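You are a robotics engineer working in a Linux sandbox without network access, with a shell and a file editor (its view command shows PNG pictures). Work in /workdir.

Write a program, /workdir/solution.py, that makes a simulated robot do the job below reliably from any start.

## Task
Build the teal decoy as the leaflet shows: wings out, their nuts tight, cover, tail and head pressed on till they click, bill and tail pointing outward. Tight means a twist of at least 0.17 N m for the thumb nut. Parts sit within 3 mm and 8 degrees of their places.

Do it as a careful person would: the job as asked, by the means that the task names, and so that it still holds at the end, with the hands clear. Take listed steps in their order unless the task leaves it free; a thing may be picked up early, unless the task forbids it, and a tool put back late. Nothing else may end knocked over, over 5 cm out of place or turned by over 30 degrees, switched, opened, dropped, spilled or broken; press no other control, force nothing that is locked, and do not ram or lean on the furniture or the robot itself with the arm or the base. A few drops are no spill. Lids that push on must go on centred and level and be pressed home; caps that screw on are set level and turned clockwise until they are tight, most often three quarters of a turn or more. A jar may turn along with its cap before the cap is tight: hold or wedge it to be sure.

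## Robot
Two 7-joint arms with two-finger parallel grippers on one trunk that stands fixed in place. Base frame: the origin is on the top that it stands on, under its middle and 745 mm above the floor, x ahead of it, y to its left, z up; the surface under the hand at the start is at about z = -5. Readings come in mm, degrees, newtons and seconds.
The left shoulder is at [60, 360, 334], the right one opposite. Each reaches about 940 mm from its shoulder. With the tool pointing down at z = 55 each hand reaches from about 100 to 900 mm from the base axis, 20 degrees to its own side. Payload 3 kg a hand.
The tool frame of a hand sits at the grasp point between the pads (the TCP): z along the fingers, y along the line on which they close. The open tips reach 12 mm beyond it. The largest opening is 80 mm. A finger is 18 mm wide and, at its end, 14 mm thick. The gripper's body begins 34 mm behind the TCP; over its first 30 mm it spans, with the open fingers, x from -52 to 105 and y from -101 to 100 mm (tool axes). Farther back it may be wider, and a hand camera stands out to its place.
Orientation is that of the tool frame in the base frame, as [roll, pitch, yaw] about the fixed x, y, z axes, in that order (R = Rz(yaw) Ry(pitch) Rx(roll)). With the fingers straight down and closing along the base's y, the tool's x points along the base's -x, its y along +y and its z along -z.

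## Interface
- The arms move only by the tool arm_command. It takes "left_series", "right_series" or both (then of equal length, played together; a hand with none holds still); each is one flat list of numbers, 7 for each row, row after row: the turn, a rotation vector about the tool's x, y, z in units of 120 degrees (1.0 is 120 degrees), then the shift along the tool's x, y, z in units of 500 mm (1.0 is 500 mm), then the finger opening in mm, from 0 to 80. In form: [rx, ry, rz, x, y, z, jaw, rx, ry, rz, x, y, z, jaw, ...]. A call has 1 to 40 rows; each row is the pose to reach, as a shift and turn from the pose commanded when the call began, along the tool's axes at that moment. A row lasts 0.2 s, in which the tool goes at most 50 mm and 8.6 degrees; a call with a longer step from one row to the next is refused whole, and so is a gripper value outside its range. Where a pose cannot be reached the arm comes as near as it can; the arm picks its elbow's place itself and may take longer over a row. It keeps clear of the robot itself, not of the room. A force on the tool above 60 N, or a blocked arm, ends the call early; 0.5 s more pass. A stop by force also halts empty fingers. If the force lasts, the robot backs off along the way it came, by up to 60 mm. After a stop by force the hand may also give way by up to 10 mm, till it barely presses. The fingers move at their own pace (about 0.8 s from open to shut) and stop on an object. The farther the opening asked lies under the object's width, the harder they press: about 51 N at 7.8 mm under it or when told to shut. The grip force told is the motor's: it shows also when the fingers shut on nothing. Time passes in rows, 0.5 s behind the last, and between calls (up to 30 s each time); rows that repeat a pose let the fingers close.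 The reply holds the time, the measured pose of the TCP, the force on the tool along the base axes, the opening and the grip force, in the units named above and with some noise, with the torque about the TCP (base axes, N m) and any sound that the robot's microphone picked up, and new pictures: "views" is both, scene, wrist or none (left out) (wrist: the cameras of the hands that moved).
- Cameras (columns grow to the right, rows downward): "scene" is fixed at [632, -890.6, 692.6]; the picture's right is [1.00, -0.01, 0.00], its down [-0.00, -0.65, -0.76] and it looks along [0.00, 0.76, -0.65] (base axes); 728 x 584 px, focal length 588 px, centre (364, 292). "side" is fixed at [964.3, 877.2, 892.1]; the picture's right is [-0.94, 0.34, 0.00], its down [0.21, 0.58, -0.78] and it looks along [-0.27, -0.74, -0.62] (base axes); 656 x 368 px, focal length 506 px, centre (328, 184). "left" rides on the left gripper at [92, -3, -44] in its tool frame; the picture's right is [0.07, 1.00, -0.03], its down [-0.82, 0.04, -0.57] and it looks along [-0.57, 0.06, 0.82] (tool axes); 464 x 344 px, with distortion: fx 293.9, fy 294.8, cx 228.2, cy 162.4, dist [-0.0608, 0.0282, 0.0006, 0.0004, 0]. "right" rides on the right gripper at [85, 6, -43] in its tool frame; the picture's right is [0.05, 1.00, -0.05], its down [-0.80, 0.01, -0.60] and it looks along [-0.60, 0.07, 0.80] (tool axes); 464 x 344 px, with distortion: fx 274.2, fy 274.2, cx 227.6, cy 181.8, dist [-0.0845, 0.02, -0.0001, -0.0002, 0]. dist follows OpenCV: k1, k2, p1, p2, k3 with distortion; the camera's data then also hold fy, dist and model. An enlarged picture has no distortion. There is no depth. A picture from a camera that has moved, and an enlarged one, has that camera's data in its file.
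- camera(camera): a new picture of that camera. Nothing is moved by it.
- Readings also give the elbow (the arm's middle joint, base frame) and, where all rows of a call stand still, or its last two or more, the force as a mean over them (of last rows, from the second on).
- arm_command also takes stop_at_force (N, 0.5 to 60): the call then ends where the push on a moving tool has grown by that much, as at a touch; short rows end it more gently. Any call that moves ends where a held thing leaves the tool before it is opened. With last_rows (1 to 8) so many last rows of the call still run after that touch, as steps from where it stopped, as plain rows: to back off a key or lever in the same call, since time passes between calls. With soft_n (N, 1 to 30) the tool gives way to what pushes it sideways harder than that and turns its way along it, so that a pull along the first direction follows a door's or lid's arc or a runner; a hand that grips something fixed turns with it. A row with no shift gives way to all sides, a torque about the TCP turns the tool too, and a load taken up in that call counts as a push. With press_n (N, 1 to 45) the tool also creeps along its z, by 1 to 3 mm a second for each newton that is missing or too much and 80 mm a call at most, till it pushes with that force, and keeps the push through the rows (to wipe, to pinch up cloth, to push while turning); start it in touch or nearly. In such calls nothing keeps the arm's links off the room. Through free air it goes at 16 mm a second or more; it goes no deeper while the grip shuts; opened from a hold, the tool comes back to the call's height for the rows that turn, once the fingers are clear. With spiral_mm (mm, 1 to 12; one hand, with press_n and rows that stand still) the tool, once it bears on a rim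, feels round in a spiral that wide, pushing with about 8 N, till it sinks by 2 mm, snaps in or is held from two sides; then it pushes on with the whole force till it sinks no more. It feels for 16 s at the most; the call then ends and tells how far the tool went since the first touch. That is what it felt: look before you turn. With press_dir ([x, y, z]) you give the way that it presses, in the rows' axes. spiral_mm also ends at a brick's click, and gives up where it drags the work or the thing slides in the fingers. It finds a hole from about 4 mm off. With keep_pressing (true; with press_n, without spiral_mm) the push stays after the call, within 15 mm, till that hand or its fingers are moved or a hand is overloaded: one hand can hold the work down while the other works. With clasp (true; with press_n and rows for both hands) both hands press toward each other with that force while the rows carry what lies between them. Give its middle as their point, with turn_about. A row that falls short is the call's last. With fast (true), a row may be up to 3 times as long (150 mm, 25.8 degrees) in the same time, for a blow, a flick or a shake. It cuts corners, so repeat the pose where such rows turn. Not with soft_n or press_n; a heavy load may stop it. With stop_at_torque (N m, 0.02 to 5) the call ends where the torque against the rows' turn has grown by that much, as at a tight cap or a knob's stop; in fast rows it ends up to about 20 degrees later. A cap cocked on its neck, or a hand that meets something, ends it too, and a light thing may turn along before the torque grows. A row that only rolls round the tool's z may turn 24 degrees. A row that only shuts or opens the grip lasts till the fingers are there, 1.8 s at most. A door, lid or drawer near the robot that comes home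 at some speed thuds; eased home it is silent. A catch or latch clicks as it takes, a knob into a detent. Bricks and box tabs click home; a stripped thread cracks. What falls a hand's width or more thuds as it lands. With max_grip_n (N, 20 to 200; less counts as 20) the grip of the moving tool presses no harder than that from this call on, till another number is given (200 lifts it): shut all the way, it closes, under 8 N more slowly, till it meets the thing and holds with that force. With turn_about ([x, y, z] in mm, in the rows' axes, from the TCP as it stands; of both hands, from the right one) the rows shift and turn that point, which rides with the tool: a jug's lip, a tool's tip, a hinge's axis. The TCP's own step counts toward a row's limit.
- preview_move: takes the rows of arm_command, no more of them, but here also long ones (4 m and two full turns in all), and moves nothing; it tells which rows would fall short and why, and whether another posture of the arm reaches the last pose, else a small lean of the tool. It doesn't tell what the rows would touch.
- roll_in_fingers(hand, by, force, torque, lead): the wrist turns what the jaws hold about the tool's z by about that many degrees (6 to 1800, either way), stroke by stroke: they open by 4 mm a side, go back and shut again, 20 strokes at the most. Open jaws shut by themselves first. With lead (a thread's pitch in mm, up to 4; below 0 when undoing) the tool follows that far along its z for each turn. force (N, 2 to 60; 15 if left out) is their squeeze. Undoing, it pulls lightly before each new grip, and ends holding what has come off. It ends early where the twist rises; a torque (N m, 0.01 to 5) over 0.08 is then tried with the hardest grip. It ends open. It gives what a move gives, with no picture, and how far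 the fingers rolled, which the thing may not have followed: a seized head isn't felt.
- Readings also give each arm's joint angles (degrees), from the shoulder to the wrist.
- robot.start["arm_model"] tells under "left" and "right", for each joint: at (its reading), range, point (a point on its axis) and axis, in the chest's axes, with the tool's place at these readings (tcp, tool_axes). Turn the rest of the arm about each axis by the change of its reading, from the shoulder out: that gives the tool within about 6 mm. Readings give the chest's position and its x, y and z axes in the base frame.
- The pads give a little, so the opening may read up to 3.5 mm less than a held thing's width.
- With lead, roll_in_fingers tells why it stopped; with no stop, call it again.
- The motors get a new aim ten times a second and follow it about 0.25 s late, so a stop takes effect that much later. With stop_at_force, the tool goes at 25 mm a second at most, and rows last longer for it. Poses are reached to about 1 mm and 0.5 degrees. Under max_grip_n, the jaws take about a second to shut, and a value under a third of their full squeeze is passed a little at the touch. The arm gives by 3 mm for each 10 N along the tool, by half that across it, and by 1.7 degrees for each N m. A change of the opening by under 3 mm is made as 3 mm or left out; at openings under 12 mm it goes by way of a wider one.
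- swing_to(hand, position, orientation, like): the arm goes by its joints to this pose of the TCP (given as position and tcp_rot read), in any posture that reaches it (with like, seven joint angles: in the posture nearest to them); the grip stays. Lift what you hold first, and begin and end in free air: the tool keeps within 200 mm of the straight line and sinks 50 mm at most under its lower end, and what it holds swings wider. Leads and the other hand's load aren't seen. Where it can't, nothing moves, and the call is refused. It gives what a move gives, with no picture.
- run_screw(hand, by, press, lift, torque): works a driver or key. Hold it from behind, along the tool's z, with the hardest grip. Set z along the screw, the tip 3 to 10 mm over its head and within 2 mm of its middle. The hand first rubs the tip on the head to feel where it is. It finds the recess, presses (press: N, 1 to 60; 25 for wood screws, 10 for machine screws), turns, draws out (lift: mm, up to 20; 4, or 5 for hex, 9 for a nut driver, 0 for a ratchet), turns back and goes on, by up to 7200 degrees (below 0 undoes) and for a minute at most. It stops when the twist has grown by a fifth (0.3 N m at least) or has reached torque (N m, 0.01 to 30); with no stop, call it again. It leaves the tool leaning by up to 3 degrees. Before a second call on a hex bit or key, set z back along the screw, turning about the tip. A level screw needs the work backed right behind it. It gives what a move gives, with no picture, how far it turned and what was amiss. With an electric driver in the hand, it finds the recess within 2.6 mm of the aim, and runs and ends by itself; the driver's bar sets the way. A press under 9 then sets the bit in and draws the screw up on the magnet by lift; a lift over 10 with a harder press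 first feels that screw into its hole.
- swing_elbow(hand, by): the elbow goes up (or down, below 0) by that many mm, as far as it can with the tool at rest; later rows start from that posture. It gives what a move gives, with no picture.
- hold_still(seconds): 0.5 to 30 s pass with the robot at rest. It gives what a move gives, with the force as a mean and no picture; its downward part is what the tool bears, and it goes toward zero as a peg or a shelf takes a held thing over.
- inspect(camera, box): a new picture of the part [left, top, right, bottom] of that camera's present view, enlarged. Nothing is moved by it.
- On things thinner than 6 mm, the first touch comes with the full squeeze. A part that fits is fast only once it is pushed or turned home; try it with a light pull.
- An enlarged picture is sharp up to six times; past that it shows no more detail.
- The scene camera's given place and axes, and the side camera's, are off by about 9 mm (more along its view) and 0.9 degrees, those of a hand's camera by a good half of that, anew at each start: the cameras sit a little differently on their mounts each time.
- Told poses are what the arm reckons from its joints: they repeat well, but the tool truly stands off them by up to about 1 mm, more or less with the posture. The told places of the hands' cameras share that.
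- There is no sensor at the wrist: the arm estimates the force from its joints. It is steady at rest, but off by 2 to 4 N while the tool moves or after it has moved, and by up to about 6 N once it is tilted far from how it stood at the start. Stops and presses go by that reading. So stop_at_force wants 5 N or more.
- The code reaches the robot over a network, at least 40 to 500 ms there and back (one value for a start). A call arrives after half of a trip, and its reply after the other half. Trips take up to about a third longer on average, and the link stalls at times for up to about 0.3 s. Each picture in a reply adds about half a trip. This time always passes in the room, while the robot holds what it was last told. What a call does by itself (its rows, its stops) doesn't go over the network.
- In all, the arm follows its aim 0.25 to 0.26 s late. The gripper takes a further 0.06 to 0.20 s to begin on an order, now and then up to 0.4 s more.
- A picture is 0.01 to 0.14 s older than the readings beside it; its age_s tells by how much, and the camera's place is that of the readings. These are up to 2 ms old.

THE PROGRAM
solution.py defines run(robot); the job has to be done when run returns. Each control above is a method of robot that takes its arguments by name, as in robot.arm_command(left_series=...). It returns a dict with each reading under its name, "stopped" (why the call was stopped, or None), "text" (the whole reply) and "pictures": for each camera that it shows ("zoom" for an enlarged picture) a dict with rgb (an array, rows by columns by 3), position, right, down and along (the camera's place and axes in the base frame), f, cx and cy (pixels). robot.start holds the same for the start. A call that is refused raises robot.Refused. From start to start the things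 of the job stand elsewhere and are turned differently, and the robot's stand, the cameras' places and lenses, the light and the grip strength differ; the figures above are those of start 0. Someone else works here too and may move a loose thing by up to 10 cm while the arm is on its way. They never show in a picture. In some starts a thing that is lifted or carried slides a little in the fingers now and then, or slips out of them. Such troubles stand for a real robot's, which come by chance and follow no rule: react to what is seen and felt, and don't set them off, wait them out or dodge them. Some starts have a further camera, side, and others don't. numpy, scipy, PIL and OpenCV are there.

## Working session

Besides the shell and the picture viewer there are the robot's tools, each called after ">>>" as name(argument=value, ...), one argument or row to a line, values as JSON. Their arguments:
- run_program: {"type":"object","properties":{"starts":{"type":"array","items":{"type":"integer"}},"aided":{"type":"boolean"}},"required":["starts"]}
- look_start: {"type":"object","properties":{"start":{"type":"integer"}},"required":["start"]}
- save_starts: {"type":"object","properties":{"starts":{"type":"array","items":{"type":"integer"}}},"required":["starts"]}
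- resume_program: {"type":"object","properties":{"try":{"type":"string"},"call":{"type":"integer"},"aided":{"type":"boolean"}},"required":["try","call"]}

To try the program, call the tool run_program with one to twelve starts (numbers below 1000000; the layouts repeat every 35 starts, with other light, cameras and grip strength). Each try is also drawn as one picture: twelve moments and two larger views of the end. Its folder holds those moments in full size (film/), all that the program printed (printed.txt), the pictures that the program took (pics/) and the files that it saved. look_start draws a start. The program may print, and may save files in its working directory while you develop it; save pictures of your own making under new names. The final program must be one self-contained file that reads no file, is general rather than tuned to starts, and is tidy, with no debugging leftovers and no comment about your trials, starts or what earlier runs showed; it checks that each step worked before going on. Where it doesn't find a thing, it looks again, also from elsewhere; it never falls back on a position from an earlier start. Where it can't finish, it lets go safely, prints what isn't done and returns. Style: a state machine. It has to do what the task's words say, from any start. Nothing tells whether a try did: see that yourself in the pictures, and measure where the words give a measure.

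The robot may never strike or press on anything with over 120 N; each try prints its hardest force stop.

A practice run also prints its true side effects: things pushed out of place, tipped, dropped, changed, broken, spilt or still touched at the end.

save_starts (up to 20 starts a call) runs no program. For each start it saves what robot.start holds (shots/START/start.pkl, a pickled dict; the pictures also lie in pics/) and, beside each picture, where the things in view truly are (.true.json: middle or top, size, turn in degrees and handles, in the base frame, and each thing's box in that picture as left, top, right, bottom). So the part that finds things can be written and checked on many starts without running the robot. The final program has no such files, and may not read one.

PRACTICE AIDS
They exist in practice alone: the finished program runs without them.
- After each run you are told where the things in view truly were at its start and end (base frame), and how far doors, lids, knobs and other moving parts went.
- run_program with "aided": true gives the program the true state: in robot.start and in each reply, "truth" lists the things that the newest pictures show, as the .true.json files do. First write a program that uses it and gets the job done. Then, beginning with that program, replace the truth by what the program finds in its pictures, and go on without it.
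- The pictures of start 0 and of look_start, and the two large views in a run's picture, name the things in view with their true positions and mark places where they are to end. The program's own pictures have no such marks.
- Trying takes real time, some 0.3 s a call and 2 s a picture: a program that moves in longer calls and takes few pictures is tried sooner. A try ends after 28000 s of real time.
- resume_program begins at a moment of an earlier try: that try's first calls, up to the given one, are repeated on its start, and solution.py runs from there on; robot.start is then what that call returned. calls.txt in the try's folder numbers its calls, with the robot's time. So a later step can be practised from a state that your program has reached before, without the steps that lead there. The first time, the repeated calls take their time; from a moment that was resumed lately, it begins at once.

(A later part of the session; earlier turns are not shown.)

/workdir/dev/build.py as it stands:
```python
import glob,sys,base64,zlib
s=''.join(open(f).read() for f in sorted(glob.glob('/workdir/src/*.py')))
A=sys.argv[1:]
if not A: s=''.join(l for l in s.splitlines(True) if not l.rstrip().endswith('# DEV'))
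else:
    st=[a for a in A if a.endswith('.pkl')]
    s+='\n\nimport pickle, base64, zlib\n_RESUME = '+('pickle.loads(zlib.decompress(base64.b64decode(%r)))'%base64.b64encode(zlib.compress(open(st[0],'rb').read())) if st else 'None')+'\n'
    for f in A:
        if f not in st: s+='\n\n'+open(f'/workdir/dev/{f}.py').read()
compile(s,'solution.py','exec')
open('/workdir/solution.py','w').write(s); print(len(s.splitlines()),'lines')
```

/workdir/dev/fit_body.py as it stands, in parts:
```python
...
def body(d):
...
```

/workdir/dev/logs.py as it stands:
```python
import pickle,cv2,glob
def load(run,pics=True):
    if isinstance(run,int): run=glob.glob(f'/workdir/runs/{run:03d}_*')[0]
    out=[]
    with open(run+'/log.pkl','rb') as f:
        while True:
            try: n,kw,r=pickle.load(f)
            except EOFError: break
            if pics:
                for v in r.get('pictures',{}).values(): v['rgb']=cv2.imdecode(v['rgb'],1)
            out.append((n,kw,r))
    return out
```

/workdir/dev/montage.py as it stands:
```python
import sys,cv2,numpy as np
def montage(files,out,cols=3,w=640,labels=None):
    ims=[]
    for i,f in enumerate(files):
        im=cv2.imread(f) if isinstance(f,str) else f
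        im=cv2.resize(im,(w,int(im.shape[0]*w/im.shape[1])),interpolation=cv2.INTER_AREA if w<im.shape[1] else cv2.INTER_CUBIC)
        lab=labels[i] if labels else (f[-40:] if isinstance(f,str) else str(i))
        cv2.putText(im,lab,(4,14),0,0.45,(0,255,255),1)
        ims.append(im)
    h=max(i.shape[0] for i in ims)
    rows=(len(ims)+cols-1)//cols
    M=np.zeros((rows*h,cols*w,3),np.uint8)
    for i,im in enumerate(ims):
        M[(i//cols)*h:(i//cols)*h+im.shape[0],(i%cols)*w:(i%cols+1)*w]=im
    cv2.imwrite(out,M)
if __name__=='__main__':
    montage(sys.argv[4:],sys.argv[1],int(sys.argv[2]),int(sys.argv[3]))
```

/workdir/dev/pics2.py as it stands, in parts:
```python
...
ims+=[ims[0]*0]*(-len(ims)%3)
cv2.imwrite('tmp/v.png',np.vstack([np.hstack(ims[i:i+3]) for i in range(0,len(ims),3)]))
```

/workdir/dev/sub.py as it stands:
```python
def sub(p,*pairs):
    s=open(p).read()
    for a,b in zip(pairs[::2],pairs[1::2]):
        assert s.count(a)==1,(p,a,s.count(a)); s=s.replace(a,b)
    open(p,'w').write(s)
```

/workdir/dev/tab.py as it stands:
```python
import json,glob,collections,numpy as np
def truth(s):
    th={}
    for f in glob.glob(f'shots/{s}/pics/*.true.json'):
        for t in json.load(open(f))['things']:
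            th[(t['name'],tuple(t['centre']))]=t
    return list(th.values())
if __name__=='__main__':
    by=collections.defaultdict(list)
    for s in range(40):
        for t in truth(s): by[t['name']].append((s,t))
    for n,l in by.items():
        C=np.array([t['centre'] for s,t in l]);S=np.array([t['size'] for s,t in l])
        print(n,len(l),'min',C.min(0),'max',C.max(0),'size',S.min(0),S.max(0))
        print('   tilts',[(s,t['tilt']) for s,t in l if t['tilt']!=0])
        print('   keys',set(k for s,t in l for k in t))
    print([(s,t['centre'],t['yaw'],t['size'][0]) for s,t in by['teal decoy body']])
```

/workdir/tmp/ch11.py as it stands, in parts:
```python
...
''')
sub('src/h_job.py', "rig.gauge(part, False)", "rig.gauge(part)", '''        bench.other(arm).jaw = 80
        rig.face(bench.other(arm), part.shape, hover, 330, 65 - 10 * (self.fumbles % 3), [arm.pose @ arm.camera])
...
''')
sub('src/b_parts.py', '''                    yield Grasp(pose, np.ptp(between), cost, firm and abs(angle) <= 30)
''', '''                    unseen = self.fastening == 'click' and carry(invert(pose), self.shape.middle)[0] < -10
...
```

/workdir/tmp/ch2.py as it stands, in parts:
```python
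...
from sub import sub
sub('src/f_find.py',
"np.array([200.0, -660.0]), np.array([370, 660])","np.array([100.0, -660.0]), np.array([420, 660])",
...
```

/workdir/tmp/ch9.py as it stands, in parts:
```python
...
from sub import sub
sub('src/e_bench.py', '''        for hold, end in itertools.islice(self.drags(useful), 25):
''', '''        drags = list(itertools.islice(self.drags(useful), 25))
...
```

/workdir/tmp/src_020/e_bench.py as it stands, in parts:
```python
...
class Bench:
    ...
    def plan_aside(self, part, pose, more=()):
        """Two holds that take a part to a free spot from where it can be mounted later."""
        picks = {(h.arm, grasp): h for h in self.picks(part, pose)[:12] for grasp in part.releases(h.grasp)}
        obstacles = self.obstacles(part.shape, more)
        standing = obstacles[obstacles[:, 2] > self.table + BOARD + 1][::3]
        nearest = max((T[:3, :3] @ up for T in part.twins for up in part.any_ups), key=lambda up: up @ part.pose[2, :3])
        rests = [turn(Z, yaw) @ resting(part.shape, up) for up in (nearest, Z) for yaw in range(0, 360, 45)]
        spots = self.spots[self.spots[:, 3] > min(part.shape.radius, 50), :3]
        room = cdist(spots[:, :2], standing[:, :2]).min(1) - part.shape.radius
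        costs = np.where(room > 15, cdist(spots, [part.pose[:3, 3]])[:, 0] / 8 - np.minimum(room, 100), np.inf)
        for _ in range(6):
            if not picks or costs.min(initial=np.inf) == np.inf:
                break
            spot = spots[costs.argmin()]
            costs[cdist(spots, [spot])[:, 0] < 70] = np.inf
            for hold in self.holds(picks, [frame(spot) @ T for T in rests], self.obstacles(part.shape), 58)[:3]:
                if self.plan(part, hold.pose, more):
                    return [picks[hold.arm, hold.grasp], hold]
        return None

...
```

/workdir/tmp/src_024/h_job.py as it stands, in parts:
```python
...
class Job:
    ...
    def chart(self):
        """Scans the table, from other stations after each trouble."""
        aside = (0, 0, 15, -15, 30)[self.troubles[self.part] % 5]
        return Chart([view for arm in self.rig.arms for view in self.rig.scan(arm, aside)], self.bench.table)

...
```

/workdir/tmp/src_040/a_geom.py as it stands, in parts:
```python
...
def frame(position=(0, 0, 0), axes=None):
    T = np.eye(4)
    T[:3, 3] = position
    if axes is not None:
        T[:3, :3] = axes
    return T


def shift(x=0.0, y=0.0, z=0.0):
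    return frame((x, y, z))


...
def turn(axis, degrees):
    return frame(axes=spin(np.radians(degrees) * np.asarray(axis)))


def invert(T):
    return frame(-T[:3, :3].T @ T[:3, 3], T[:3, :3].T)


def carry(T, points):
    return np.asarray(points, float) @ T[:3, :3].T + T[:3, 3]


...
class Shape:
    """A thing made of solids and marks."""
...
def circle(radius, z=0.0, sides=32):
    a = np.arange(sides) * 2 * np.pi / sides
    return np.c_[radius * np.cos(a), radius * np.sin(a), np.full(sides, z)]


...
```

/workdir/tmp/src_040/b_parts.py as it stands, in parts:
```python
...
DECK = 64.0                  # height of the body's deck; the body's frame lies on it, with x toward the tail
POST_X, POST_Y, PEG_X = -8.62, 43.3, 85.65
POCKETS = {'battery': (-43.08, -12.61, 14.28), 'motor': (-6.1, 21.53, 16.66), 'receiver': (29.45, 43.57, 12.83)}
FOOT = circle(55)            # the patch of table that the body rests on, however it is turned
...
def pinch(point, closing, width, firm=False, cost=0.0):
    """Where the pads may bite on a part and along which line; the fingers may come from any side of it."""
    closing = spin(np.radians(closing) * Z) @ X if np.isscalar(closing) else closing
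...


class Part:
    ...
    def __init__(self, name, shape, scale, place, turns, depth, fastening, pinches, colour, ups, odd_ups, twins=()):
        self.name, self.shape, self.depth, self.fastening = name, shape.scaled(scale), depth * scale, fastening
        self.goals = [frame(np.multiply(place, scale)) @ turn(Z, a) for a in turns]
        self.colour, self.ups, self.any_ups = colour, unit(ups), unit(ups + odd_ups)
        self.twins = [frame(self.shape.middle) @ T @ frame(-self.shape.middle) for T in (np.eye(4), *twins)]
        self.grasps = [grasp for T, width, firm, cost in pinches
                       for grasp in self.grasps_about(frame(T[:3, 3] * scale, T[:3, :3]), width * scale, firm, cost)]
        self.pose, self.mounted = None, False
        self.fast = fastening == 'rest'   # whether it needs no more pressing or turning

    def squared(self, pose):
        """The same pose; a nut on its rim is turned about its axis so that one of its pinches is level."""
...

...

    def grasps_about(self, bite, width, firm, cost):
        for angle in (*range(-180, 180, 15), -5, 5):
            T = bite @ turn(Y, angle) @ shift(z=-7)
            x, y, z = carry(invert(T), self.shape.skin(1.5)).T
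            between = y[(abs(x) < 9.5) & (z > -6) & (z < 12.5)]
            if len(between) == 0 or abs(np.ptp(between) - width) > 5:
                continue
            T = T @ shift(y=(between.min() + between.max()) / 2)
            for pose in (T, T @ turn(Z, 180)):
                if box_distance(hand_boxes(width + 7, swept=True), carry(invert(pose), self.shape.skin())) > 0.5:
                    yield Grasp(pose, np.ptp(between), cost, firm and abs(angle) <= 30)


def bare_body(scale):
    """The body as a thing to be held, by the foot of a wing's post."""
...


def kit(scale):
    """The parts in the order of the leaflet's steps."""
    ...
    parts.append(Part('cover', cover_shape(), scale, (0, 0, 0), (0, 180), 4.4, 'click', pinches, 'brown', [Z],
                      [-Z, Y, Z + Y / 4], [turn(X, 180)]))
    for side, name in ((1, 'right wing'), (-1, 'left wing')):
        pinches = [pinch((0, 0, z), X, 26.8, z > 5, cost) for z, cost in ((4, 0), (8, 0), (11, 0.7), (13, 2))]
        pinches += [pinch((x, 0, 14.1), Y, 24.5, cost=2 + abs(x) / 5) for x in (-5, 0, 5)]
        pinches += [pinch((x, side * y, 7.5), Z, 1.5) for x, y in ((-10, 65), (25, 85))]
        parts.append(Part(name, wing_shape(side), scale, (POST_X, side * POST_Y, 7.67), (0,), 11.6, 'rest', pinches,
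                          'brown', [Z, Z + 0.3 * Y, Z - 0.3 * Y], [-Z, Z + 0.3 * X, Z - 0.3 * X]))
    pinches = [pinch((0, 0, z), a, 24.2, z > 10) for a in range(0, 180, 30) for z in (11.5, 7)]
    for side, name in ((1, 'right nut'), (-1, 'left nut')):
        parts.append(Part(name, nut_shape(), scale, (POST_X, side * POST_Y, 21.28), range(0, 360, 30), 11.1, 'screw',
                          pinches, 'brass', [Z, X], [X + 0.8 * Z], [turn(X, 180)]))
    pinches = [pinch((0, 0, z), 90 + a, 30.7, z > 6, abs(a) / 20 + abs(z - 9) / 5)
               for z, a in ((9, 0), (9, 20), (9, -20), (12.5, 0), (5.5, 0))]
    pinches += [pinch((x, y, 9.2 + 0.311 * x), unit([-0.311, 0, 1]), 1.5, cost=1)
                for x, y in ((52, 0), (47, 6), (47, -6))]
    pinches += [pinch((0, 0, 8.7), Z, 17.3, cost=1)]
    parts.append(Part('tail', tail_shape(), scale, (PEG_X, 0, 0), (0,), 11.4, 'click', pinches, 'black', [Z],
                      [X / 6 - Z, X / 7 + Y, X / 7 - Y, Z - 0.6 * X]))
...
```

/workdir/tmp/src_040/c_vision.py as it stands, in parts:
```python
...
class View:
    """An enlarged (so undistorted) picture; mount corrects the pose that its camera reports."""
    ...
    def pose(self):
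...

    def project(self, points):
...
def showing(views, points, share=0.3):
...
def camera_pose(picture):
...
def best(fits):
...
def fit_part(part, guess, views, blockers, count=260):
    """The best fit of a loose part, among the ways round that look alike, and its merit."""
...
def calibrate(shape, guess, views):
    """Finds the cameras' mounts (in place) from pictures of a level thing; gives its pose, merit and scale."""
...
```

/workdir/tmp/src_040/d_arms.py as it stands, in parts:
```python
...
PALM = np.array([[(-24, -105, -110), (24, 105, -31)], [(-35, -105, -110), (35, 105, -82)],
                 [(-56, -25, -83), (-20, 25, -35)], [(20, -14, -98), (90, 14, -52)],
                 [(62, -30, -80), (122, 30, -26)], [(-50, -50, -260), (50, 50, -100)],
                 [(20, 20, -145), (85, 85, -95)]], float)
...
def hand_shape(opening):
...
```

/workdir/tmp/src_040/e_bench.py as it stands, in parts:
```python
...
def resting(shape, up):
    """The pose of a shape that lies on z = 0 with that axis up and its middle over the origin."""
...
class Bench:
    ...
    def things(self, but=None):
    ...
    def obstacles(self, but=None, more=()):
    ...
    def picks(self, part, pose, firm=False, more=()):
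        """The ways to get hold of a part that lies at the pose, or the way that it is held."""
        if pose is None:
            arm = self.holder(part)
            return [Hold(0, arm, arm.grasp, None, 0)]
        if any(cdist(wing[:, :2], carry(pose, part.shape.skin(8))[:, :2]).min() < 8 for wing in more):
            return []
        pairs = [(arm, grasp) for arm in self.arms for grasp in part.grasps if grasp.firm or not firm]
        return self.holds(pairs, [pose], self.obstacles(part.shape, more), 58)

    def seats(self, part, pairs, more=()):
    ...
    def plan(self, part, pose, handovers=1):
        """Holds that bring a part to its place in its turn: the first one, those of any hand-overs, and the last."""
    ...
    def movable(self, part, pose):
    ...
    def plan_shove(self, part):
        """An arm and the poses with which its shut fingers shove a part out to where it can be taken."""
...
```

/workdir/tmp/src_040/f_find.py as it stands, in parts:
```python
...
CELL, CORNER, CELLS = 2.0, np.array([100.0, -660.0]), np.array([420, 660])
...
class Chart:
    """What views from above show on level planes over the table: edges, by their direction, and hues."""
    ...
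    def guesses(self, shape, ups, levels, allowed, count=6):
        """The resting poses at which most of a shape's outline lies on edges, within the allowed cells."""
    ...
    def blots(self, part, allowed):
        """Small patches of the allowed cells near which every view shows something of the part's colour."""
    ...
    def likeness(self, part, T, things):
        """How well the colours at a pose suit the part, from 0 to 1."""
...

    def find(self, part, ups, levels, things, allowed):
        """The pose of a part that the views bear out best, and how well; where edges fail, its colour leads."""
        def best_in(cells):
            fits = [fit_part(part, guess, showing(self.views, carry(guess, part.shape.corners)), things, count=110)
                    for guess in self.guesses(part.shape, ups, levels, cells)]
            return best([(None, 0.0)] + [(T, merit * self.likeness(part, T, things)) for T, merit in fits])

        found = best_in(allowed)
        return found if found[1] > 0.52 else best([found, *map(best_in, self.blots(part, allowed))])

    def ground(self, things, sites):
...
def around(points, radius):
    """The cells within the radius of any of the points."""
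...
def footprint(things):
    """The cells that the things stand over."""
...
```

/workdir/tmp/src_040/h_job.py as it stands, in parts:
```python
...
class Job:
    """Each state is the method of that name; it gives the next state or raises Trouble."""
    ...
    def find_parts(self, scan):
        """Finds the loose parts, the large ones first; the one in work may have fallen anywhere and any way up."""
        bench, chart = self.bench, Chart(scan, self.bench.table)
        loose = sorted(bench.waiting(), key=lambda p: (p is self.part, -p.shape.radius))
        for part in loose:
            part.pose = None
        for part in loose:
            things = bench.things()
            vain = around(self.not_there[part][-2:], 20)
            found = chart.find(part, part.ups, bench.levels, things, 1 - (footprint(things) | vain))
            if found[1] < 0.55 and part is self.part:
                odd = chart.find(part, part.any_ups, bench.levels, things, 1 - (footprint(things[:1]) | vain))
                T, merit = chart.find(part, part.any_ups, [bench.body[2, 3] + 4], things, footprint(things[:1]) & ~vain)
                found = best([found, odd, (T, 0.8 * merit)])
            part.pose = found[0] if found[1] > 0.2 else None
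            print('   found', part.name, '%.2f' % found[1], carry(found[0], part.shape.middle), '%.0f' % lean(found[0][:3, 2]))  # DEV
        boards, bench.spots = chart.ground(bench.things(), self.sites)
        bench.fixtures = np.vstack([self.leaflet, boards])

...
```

```bash
cd /workdir && cat dev/env.py | head -30; cat > dev/t60.py <<'EOF'
"""Rebuilds the views of run 042_start263 (no log) from its picture files."""
from env import *
import glob, json
run='runs/042_start263'
calls=[int(l.split()[0]) for l in open(run+'/calls.txt') if 'inspect' in l]
files=dict(zip(calls,sorted(glob.glob(run+'/pics/*_zoom.png'),key=lambda f:int(f.split('/')[-1].split('_')[0]))))
class F:
    class Refused(Exception): pass
    start=pickle.load(open('shots/263/start.pkl','rb'))
    def camera(s,camera): return s.start
job=Job(F()); b=job.bench; A=dict(zip('lr',b.arms))
def V(k,h):
    p={a:np.array(v) if isinstance(v,list) else v for a,v in json.load(open(files[k][:-3]+'json')).items()}
    p['rgb']=cv2.imread(files[k])[:,:,::-1]
    return View(p,A[h].mount,[(Shape(hand_shape(80).pieces[len(PALM):]),camera_pose(p)@invert(A[h].camera))])
def scan(a,z):
    ks=[k for k in calls if a<=k<=z]; return [V(k,'l' if i<len(ks)/2 else 'r') for i,k in enumerate(ks)]
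if not os.path.exists('tmp/cal263.pkl'):
    s=scan(6,35); g=Chart(s,0).guesses(b.hull,[Z],range(-20,11,6),1-footprint([]))[0]
    views=showing(s,carry(g,circle(40)),0.9)+[V(k,'r') for k in (37,39,44,46,48)]+[V(k,'l') for k in (53,55,57,59,61)]
    g=max([g,g@turn(Z,180)],key=lambda T:T[1,0])
    T,merit,scale=calibrate(b.hull,g,views); print(merit,scale,T[:3,3])
    pickle.dump((T,scale,[a.mount for a in b.arms]),open('tmp/cal263.pkl','wb'))
b.body,scale,ms=pickle.load(open('tmp/cal263.pkl','rb'))
for a,m in zip(b.arms,ms): a.mount[:]=m
b.base,b.parts,b.table=bare_body(scale),kit(scale),b.body[2,3]-DECK*scale
P={p.name:p for p in b.parts}
def mount(n):
    for k,p in enumerate(b.parts): p.mounted=k<n; p.fast|=p.mounted; p.pose=b.body@p.goals[0] if p.mounted else None
job.sites+= [(653,225),(682,472),(577,362),(576,-267),(720,-286),(719,-164),*carry(b.body,FOOT)[:,:2]]
if __name__=='__main__':
    for a,z in ((280,310),(325,354),(371,400),(416,445),(461,490)):
        mount(6); job.part=P['right nut']; job.find_parts(scan(a,z))
        nut=min((P['right nut'],P['left nut']),key=lambda p:abs(p.pose[1,3]+164))
        bd=b.fixtures[len(job.leaflet):]; d=bd[:,:2]-nut.pose[:2,3]; n=np.array([np.cos(np.radians(13)),np.sin(np.radians(13))])
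        near=np.linalg.norm(d,axis=1)<45
        print(a,nut.pose[:3,3].round(1),round(b.table,1),'board reaches',(d[near]@n).max().round(1),'picks',len(b.picks(nut,nut.pose)),'shove',bool(b.plan_shove(nut)))
EOF
time python3 dev/t60.py
```

```text
import glob,pickle,sys,time,os
sys.path.insert(0,'/workdir/dev')
for _f in sorted(glob.glob('/workdir/src/*.py')): exec(compile(open(_f).read(),_f,'exec'))
from logs import load
from montage import montage
from tab import truth
np.set_printoptions(precision=2,suppress=True,linewidth=200)
class Fake:
    class Refused(Exception): pass
    def __init__(s,start): s.start=pickle.load(open(f'/workdir/shots/{start}/start.pkl','rb'))
    def camera(s,camera): return s.start
def draw(view,items,up=2):
    im=cv2.resize((255*(view.rgb[...,::-1]/255.)**0.7).astype(np.uint8),None,fx=up,fy=up,interpolation=cv2.INTER_CUBIC)
    for sh,T in items:
        m=Match(sh,T,view,1.5,count=400)
        if not len(m.points): continue
        s=m.support(0,0.6)
        for p,k in zip(m.pixels,s): cv2.circle(im,tuple(np.rint(((p+.5)*up-.5)*8).astype(int)),8,(0,int(255*k),int(255*(1-k))),-1,cv2.LINE_AA,3)
    return im
0.6833045015539935 0.9736452323724517 [475.97  87.08  54.31]
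   found head 0.63 [488.35 271.48  21.26] 93
   found tail 0.69 [470.31 402.08  18.22] 1
   found left nut 0.64 [ 673.03 -320.67   -5.18] 1
   found right nut 0.61 [ 718.3  -163.88   -0.56] 1
280 [ 718.2 -163.8   -7.6] -8.0 board reaches -9.4 picks 0 shove False
   found head 0.64 [488.36 271.46  21.18] 94
   found tail 0.70 [470.52 401.99  18.42] 1
   found left nut 0.63 [ 672.63 -320.51   -4.05] 1
   found right nut 0.63 [ 718.49 -163.71   -0.94] 2
325 [ 718.4 -163.6   -8. ] -8.0 board reaches -9.6 picks 0 shove False
   found head 0.60 [488.48 271.49  21.46] 93
   found tail 0.69 [470.45 402.02  18.34] 1
   found left nut 0.65 [ 672.88 -320.74   -5.35] 1
   found right nut 0.61 [ 718.22 -163.95   -0.73] 2
371 [ 718.1 -163.9   -7.8] -8.0 board reaches -9.2 picks 0 shove False
   found head 0.63 [488.34 271.53  21.2 ] 94
   found tail 0.67 [470.42 402.02  18.47] 1
   found left nut 0.65 [ 672.57 -320.72   -4.81] 1
   found right nut 0.59 [ 718.31 -163.95   -0.84] 1
416 [ 718.2 -163.9   -7.9] -8.0 board reaches -9.3 picks 0 shove False
   found head 0.60 [488.23 271.57  21.43] 94
   found tail 0.68 [470.43 401.97  17.81] 1
   found left nut 0.59 [ 718.84 -164.01   -1.14] 1
   found right nut 0.54 [ 672.94 -320.74   -5.63] 2
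461 [ 718.7 -164.    -8.2] -8.0 board reaches -10.7 picks 0 shove False
real	1m34.754s
user	2m2.672s
sys	0m0.571s
```

```bash
cd /workdir && cat > dev/t61.py <<'EOF'
import glob, json, numpy as np
gaps=[]; n=0
for d in glob.glob('shots/*'):
    th={}
    for f in glob.glob(d+'/pics/*.true.json'):
        J=json.load(open(f)); J=J if isinstance(J,list) else J.get('things',J)
        for t in J: th[t['name'],tuple(t.get('middle',t.get('top',())))]=t
    B=[t for (k,_),t in th.items() if k=='wing board']
    if not B: continue
    n+=1; B=B[0]
    if n==1: print(B)
    a=np.radians(B.get('turn',B.get('turn_deg',0))); R=np.array([[np.cos(a),np.sin(a)],[-np.sin(a),np.cos(a)]])
    for (k,m),t in th.items():
        if k=='thumb nut':
            q=abs(R@(np.array(m[:2])-B['middle'][:2]))-np.array(B['size'][:2])/2
            if q.max()>0: gaps.append(round(float(np.linalg.norm(np.maximum(q,0))),1))
print(n,len(gaps),sorted(gaps)[:30])
EOF
python3 dev/t61.py
cat > dev/t62.py <<'EOF'
from t60 import *
mount(7); nut=P['left nut']; job.part=nut
vs=[V(941,'r'),V(943,'r')]; ch=Chart(vs,b.table)
c=[v.pose for v in vs]; p=np.mean([T[:3,3]+T[:3,2]*(b.table+24-T[2,3])/T[2,2] for T in c],0)
T0,m=best(fit_part(nut,g,vs,[]) for g in ch.guesses(nut.shape,nut.any_ups,b.levels,around([p],25),20)); mid=carry(T0,nut.shape.middle); print('true',mid,m,mid[2]-b.table)
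ims=[]
for a,z in ((639,669),(687,717),(737,787)):
    s=scan(a,z); ch=Chart(s,b.table); things=b.things()
    t=time.time(); G=ch.guesses(nut.shape,nut.ups,b.levels,1-footprint(things))
    print(a,[carry(g,nut.shape.middle).round().tolist() for g in G])
    vv=showing(s,carry(T0,nut.shape.corners)); T,m=fit_part(nut,T0,vv,things,110); print(' at truth',round(m,2),round(ch.likeness(nut,T,things),2),len(vv))
    print(' blots',[ (CORNER+CELL*np.argwhere(x).mean(0)[::-1]).round().tolist() for x in ch.blots(nut,1-footprint(things))])
    T,m=ch.find(nut,nut.ups,b.levels,things,1-footprint(things)); print(' found',carry(T,nut.shape.middle),round(m,2))
    for v in vv[:3]:
        u=v.project(mid); ims.append(cv2.resize(cv2.getRectSubPix(np.ascontiguousarray(v.rgb[...,::-1]),(100,100),tuple(u)),None,fx=2.5,fy=2.5,interpolation=cv2.INTER_CUBIC))
cv2.imwrite('tmp/v.png',np.hstack(ims[:5]))
EOF
time python3 dev/t62.py
```

```text
{'name': 'wing board', 'centre': [567.0, -224.0, 0.0], 'size': [202.0, 270.0, 17.0], 'yaw': 77.0, 'tilt': 0, 'foot_top_z': [-8.0, 8.0]}
true [ 553.77 -156.52   15.48] 0.7152520413013898 23.486305882196874
639 [[552.0, -162.0, -1.0], [462.0, 382.0, 11.0], [552.0, -154.0, 11.0], [552.0, -160.0, 16.0], [554.0, -162.0, 4.0], [464.0, 408.0, 16.0]]
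 at truth 0.38 0.73 4
 blots [[904.0, -250.0], [698.0, -263.0], [536.0, -207.0], [460.0, 457.0], [461.0, 649.0]]
 found [ 530.36 -212.55   12.1 ] 0.45
687 [[464.0, 380.0, 11.0], [552.0, -160.0, -1.0], [464.0, 408.0, 16.0], [554.0, -160.0, 4.0], [552.0, -162.0, 16.0], [510.0, -124.0, 4.0]]
 at truth 0.37 0.83 5
 blots [[456.0, 303.0], [919.0, -617.0], [460.0, -129.0], [667.0, -68.0], [776.0, 149.0]]
 found [ 515.54 -122.69    3.94] 0.44
737 [[462.0, 380.0, 11.0], [552.0, -158.0, -1.0], [550.0, -156.0, 11.0], [552.0, -160.0, 16.0], [552.0, -162.0, 4.0], [552.0, -158.0, 4.0]]
 at truth 0.35 0.63 4
 blots [[888.0, -634.0], [910.0, -158.0], [458.0, -204.0], [141.0, 270.0], [426.0, 294.0]]
 found [ 440.41 -126.43   -5.94] 0.29Traceback (most recent call last):
  File "/workdir/dev/t61.py", line 15, in <module>
    q=abs(R@(np.array(m[:2])-B['middle'][:2]))-np.array(B['size'][:2])/2
                             ~^^^^^^^^^^
KeyError: 'middle'

real	0m40.170s
user	1m7.953s
sys	0m0.385s
```

View /workdir/tmp/v.png

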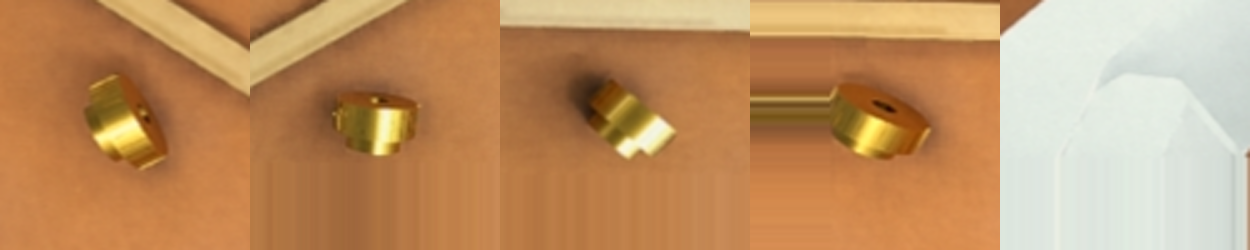

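```bash
cd /workdir && cat dev/sub.py | head -20; sed -i "s/t.get('middle',t.get('top',()))/t.get('centre',())/; s/B.get('turn',B.get('turn_deg',0))/B['yaw']/; s/B\['middle'\]/B['centre']/; s/np.array(B\['size'\]\[:2\])/np.array(B['size'][:2])/" dev/t61.py && python3 dev/t61.py
cat > dev/t63.py <<'EOF'
"""How often a part that lies against the wing board's edge has no plan."""
from t60 import *
rng=np.random.default_rng(int(sys.argv[1])); N=int(sys.argv[2])
if not os.path.exists('tmp/g263.pkl'):
    mount(6); job.part=P['right nut']; job.find_parts(scan(371,400)); pickle.dump((b.fixtures,b.spots),open('tmp/g263.pkl','wb'))
b.fixtures,b.spots=pickle.load(open('tmp/g263.pkl','rb'))
n=np.array([np.cos(np.radians(13)),np.sin(np.radians(13)),0]); t=np.cross(Z,n); edge=np.array([718.2,-163.9,b.table])-13.2*n
for name,ups in [('right nut',[Z]),('right nut',[-Z]),('right nut',[X])]+([('receiver',[X,-X]),('receiver',[Y,-Y,Z,-Z]),('motor',[X,Y]),('tail',[Z])] if len(sys.argv)>3 else []):
    part=P[name]; mount(b.parts.index(part)); out=[]; t0=time.time()
    for k in range(N):
        T=turn(Z,rng.uniform(0,360))@resting(part.shape,ups[k%len(ups)]); g=8*k/N
        T=frame(edge+rng.uniform(-60,40)*t+(g-(carry(T,part.shape.corners)@n).min())*n)@T
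        part.pose=part.squared(T)
        if hasattr(b,'squared'): part.pose=b.squared(part,part.pose)
        out.append('.' if b.plan(part,part.pose) else 'a' if b.movable(part,part.pose) else 's' if b.plan_shove(part) else 'X')
    print(name,ups[0],''.join(out),round((time.time()-t0)/N,1),flush=True)
EOF
time python3 dev/t63.py 0 16 all | grep -v found
```

```text
def sub(p,*pairs):
    s=open(p).read()
    for a,b in zip(pairs[::2],pairs[1::2]):
        assert s.count(a)==1,(p,a,s.count(a)); s=s.replace(a,b)
    open(p,'w').write(s)
{'name': 'wing board', 'centre': [567.0, -224.0, 0.0], 'size': [202.0, 270.0, 17.0], 'yaw': 77.0, 'tilt': 0, 'foot_top_z': [-8.0, 8.0]}
41 22 [12.2, 12.5, 17.7, 18.6, 18.6, 19.4, 19.7, 22.3, 23.0, 23.0, 25.2, 25.2, 26.1, 27.7, 29.6, 32.1, 34.6, 38.2, 39.3, 44.5, 50.5, 54.7]
right nut [0. 0. 1.] XXXXXXXX...X.... 3.7
right nut [-0. -0. -1.] XXXXXXXXX..X.... 2.4
right nut [1. 0. 0.] XsXXsXssXassssss 6.5
receiver [1. 0. 0.] XXaXX...X..X.a.a 1.0
receiver [0. 1. 0.] sX...s..as..s... 1.5
motor [1. 0. 0.] aaa...aaaaaaa... 1.2
tail [0. 0. 1.] ..s.s....X..XXX. 1.2
real	4m49.609s
user	4m53.600s
sys	0m0.242s
```

```bash
cd /workdir && cat > tmp/ch13.py <<'EOF'
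import sys; sys.path.insert(0,'dev')
from sub import sub
sub('src/b_parts.py',
"""        self.grasps = [grasp for T, width, firm, cost in pinches
                       for grasp in self.grasps_about(frame(T[:3, 3] * scale, T[:3, :3]), width * scale, firm, cost)]
""",
"""        self.pinches = [(frame(T[:3, 3] * scale, T[:3, :3]), width * scale, *rest) for T, width, *rest in pinches]
        self.grasps = [grasp for scaled in self.pinches for grasp in self.grasps_about(*scaled)]
""",
"""    def grasps_about(self, bite, width, firm, cost):
""",
'''    @functools.cached_property
    def sidelong(self):
        """Grasps off the middle of the pads, for when the part lies against something."""
        yaws = (-10, 0, 10) if self.fastening == 'screw' else (0,)
        return [grasp for (bite, width, _, cost), yaw, aside in itertools.product(self.pinches, yaws, (-5.5, 5.5))
                for grasp in self.grasps_about(turn(Z, yaw) @ bite, width, False, cost, aside)]

    def grasps_about(self, bite, width, firm, cost, aside=0.0):
''',
"T = bite @ turn(Y, angle) @ shift(z=-7)", "T = bite @ turn(Y, angle) @ shift(aside, 0, -7)",
"""for z in (11.5, 7)]
""",
"""for z in (11.5, 7)]
    pinches += [pinch((0, -5.5, 7.2), Z, 14.5, cost=5)]
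""")
sub('src/e_bench.py',
"""        return self.holds(pairs, [pose], self.obstacles(part.shape, more), 58)
""",
"""        obstacles = self.obstacles(part.shape, more)
        holds = self.holds(pairs, [pose], obstacles, 58)
        if holds or firm:
            return holds
        return self.holds(list(itertools.product(self.arms, part.sidelong)), [pose], obstacles, 35)
""")
sub('src/f_find.py',
"def find(self, part, ups, levels, things, allowed):", "def find(self, part, ups, levels, things, allowed, by_colour):",
"where edges fail, its colour leads.", "where edges fail, its colour may lead.",
"""        return found if found[1] > 0.52 else best([found, *map(best_in, self.blots(part, allowed))])
""",
"""        return best([found, *map(best_in, self.blots(part, allowed))]) if by_colour and found[1] < 0.52 else found
""")
sub('src/h_job.py',
"""            found = chart.find(part, part.ups, bench.levels, things, 1 - (footprint(things) | vain))
""",
"""            find = functools.partial(chart.find, part, by_colour=part is not self.part or self.misses % 2 == 0)
            found = find(part.ups, bench.levels, things, 1 - (footprint(things) | vain))
""",
"odd = chart.find(part, part.any_ups,", "odd = find(part.any_ups,",
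"T, merit = chart.find(part, part.any_ups,", "T, merit = find(part.any_ups,")
EOF
python3 tmp/ch13.py && (time python3 dev/t63.py 0 16 all | grep -v found) 2>&1 &
cd /workdir && sleep 3 && cat > dev/t64.py <<'EOF'
from t60 import *
for a,z in ((639,669),(687,717),(737,787)):
    mount(7); job.part=P['left nut']; job.misses=1; job.find_parts(scan(a,z))
EOF
python3 dev/t64.py | grep nut; wait
```

```text
   found left nut 0.28 [ 553.35 -156.86   15.24] 90
   found left nut 0.44 [ 515.54 -122.69    3.94] 96
   found left nut 0.22 [ 553.17 -156.64   15.66] 90
right nut [0. 0. 1.] aaaaaaaa...a.... 7.5
right nut [-0. -0. -1.] ..a............. 2.1
right nut [1. 0. 0.] aaaaaaaaaaaaaaaa 1.8
receiver [1. 0. 0.] .aaaa...a..a.a.a 1.3
receiver [0. 1. 0.] sX...s..aa..a... 1.3
motor [1. 0. 0.] aaa...aaaaaaa... 1.1
tail [0. 0. 1.] ..a.a....X..XsX. 2.5

real	4m45.695s
user	4m37.015s
sys	0m0.100s
```

>>> save_starts(
  starts=[270,271,272,273,274,275,276,277,278,279,280,281,282,283,284,285,286,287,288,289],
)

```text
shots/270: start.pkl, pics/000_scene.true.json, pics/000_right.true.json, pics/000_left.true.json, pics/000_side.true.json
shots/271: start.pkl, pics/000_scene.true.json, pics/000_right.true.json, pics/000_left.true.json, pics/000_side.true.json
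shots/272: start.pkl, pics/000_scene.true.json, pics/000_right.true.json, pics/000_left.true.json, pics/000_side.true.json
shots/273: start.pkl, pics/000_scene.true.json, pics/000_right.true.json, pics/000_left.true.json, pics/000_side.true.json
shots/274: start.pkl, pics/000_scene.true.json, pics/000_right.true.json, pics/000_left.true.json, pics/000_side.true.json
shots/275: start.pkl, pics/000_scene.true.json, pics/000_right.true.json, pics/000_left.true.json, pics/000_side.true.json
shots/276: start.pkl, pics/000_scene.true.json, pics/000_right.true.json, pics/000_left.true.json, pics/000_side.true.json
shots/277: start.pkl, pics/000_scene.true.json, pics/000_right.true.json, pics/000_left.true.json, pics/000_side.true.json
shots/278: start.pkl, pics/000_scene.true.json, pics/000_right.true.json, pics/000_left.true.json, pics/000_side.true.json
shots/279: start.pkl, pics/000_scene.true.json, pics/000_right.true.json, pics/000_left.true.json, pics/000_side.true.json
shots/280: start.pkl, pics/000_scene.true.json, pics/000_right.true.json, pics/000_left.true.json, pics/000_side.true.json
shots/281: start.pkl, pics/000_scene.true.json, pics/000_right.true.json, pics/000_left.true.json, pics/000_side.true.json
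shots/282: start.pkl, pics/000_scene.true.json, pics/000_right.true.json, pics/000_left.true.json, pics/000_side.true.json
shots/283: start.pkl, pics/000_scene.true.json, pics/000_right.true.json, pics/000_left.true.json, pics/000_side.true.json
shots/284: start.pkl, pics/000_scene.true.json, pics/000_right.true.json, pics/000_left.true.json, pics/000_side.true.json
shots/285: start.pkl, pics/000_scene.true.json, pics/000_right.true.json, pics/000_left.true.json, pics/000_side.true.json
shots/286: start.pkl, pics/000_scene.true.json, pics/000_right.true.json, pics/000_left.true.json, pics/000_side.true.json
shots/287: start.pkl, pics/000_scene.true.json, pics/000_right.true.json, pics/000_left.true.json, pics/000_side.true.json
shots/288: start.pkl, pics/000_scene.true.json, pics/000_right.true.json, pics/000_left.true.json, pics/000_side.true.json
shots/289: start.pkl, pics/000_scene.true.json, pics/000_right.true.json, pics/000_left.true.json, pics/000_side.true.json
```

>>> save_starts(
  starts=[290,291,292,293,294,295,296,297,298,299,300,301,302,303,304,305,306,307,308,309],
)

```text
shots/290: start.pkl, pics/000_scene.true.json, pics/000_right.true.json, pics/000_left.true.json, pics/000_side.true.json
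shots/291: start.pkl, pics/000_scene.true.json, pics/000_right.true.json, pics/000_left.true.json, pics/000_side.true.json
shots/292: start.pkl, pics/000_scene.true.json, pics/000_right.true.json, pics/000_left.true.json, pics/000_side.true.json
shots/293: start.pkl, pics/000_scene.true.json, pics/000_right.true.json, pics/000_left.true.json, pics/000_side.true.json
shots/294: start.pkl, pics/000_scene.true.json, pics/000_right.true.json, pics/000_left.true.json, pics/000_side.true.json
shots/295: start.pkl, pics/000_scene.true.json, pics/000_right.true.json, pics/000_left.true.json, pics/000_side.true.json
shots/296: start.pkl, pics/000_scene.true.json, pics/000_right.true.json, pics/000_left.true.json, pics/000_side.true.json
shots/297: start.pkl, pics/000_scene.true.json, pics/000_right.true.json, pics/000_left.true.json, pics/000_side.true.json
shots/298: start.pkl, pics/000_scene.true.json, pics/000_right.true.json, pics/000_left.true.json, pics/000_side.true.json
shots/299: start.pkl, pics/000_scene.true.json, pics/000_right.true.json, pics/000_left.true.json, pics/000_side.true.json
shots/300: start.pkl, pics/000_scene.true.json, pics/000_right.true.json, pics/000_left.true.json, pics/000_side.true.json
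shots/301: start.pkl, pics/000_scene.true.json, pics/000_right.true.json, pics/000_left.true.json, pics/000_side.true.json
shots/302: start.pkl, pics/000_scene.true.json, pics/000_right.true.json, pics/000_left.true.json, pics/000_side.true.json
shots/303: start.pkl, pics/000_scene.true.json, pics/000_right.true.json, pics/000_left.true.json, pics/000_side.true.json
shots/304: start.pkl, pics/000_scene.true.json, pics/000_right.true.json, pics/000_left.true.json, pics/000_side.true.json
shots/305: start.pkl, pics/000_scene.true.json, pics/000_right.true.json, pics/000_left.true.json, pics/000_side.true.json
shots/306: start.pkl, pics/000_scene.true.json, pics/000_right.true.json, pics/000_left.true.json, pics/000_side.true.json
shots/307: start.pkl, pics/000_scene.true.json, pics/000_right.true.json, pics/000_left.true.json, pics/000_side.true.json
shots/308: start.pkl, pics/000_scene.true.json, pics/000_right.true.json, pics/000_left.true.json, pics/000_side.true.json
shots/309: start.pkl, pics/000_scene.true.json, pics/000_right.true.json, pics/000_left.true.json, pics/000_side.true.json
```

```bash
cd /workdir && cat > dev/t65.py <<'EOF'
"""Starts in which a small part lies on the table close to a board."""
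import glob, json, numpy as np
out=[]
for d in glob.glob('shots/*'):
    th={}
    for f in glob.glob(d+'/pics/*.true.json'):
        J=json.load(open(f)); J=J if isinstance(J,list) else J.get('things',J)
        for t in J: th[t['name'],tuple(t.get('centre',()))]=t
    for B in [t for (k,_),t in th.items() if k.endswith(' board')]:
        a=np.radians(B['yaw']); R=np.array([[np.cos(a),np.sin(a)],[-np.sin(a),np.cos(a)]])
        for (k,m),t in th.items():
            if k in ('thumb nut','remote receiver'):
                q=abs(R@(np.array(m[:2])-B['centre'][:2]))-np.array(B['size'][:2])/2
                g=np.linalg.norm(np.maximum(q,0))
                if 0<g<(19 if 'nut' in k else 26): out.append((k,round(float(g),1),d[6:],t.get('tilt'),t.get('foot_top_z')))
for o in sorted(out): print(*o)
EOF
python3 dev/t65.py
```

```text
remote receiver 11.7 278 0 [-7.0, 27.0]
remote receiver 11.7 33 0 [-7.0, 27.0]
remote receiver 17.3 292 0 [0.0, 35.0]
remote receiver 17.5 12 0 [0.0, 35.0]
remote receiver 23.7 10 0 [-5.0, 29.0]
remote receiver 24.4 290 0 [-5.0, 29.0]
thumb nut 8.0 305 64 [-9.0, 28.0]
thumb nut 10.2 298 52 [-12.0, 18.0]
thumb nut 11.4 292 52 [-7.0, 29.0]
thumb nut 12.2 263 0 [-8.0, 6.0]
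thumb nut 12.5 24 0 [-3.0, 11.0]
thumb nut 12.5 304 0 [-3.0, 11.0]
thumb nut 16.2 276 0 [-3.0, 11.0]
thumb nut 17.7 16 0 [-9.0, 6.0]
thumb nut 17.7 296 0 [-9.0, 6.0]
thumb nut 18.6 23 0 [-8.0, 6.0]
thumb nut 18.6 303 0 [-8.0, 6.0]
thumb nut 18.6 31 0 [-3.0, 11.0]
```

```bash
cd /workdir && python3 dev/build.py logwrap && python3 -c "import solution" && awk 'length>120' src/*.py | grep -v DEV
```

```text
2228 lines
```

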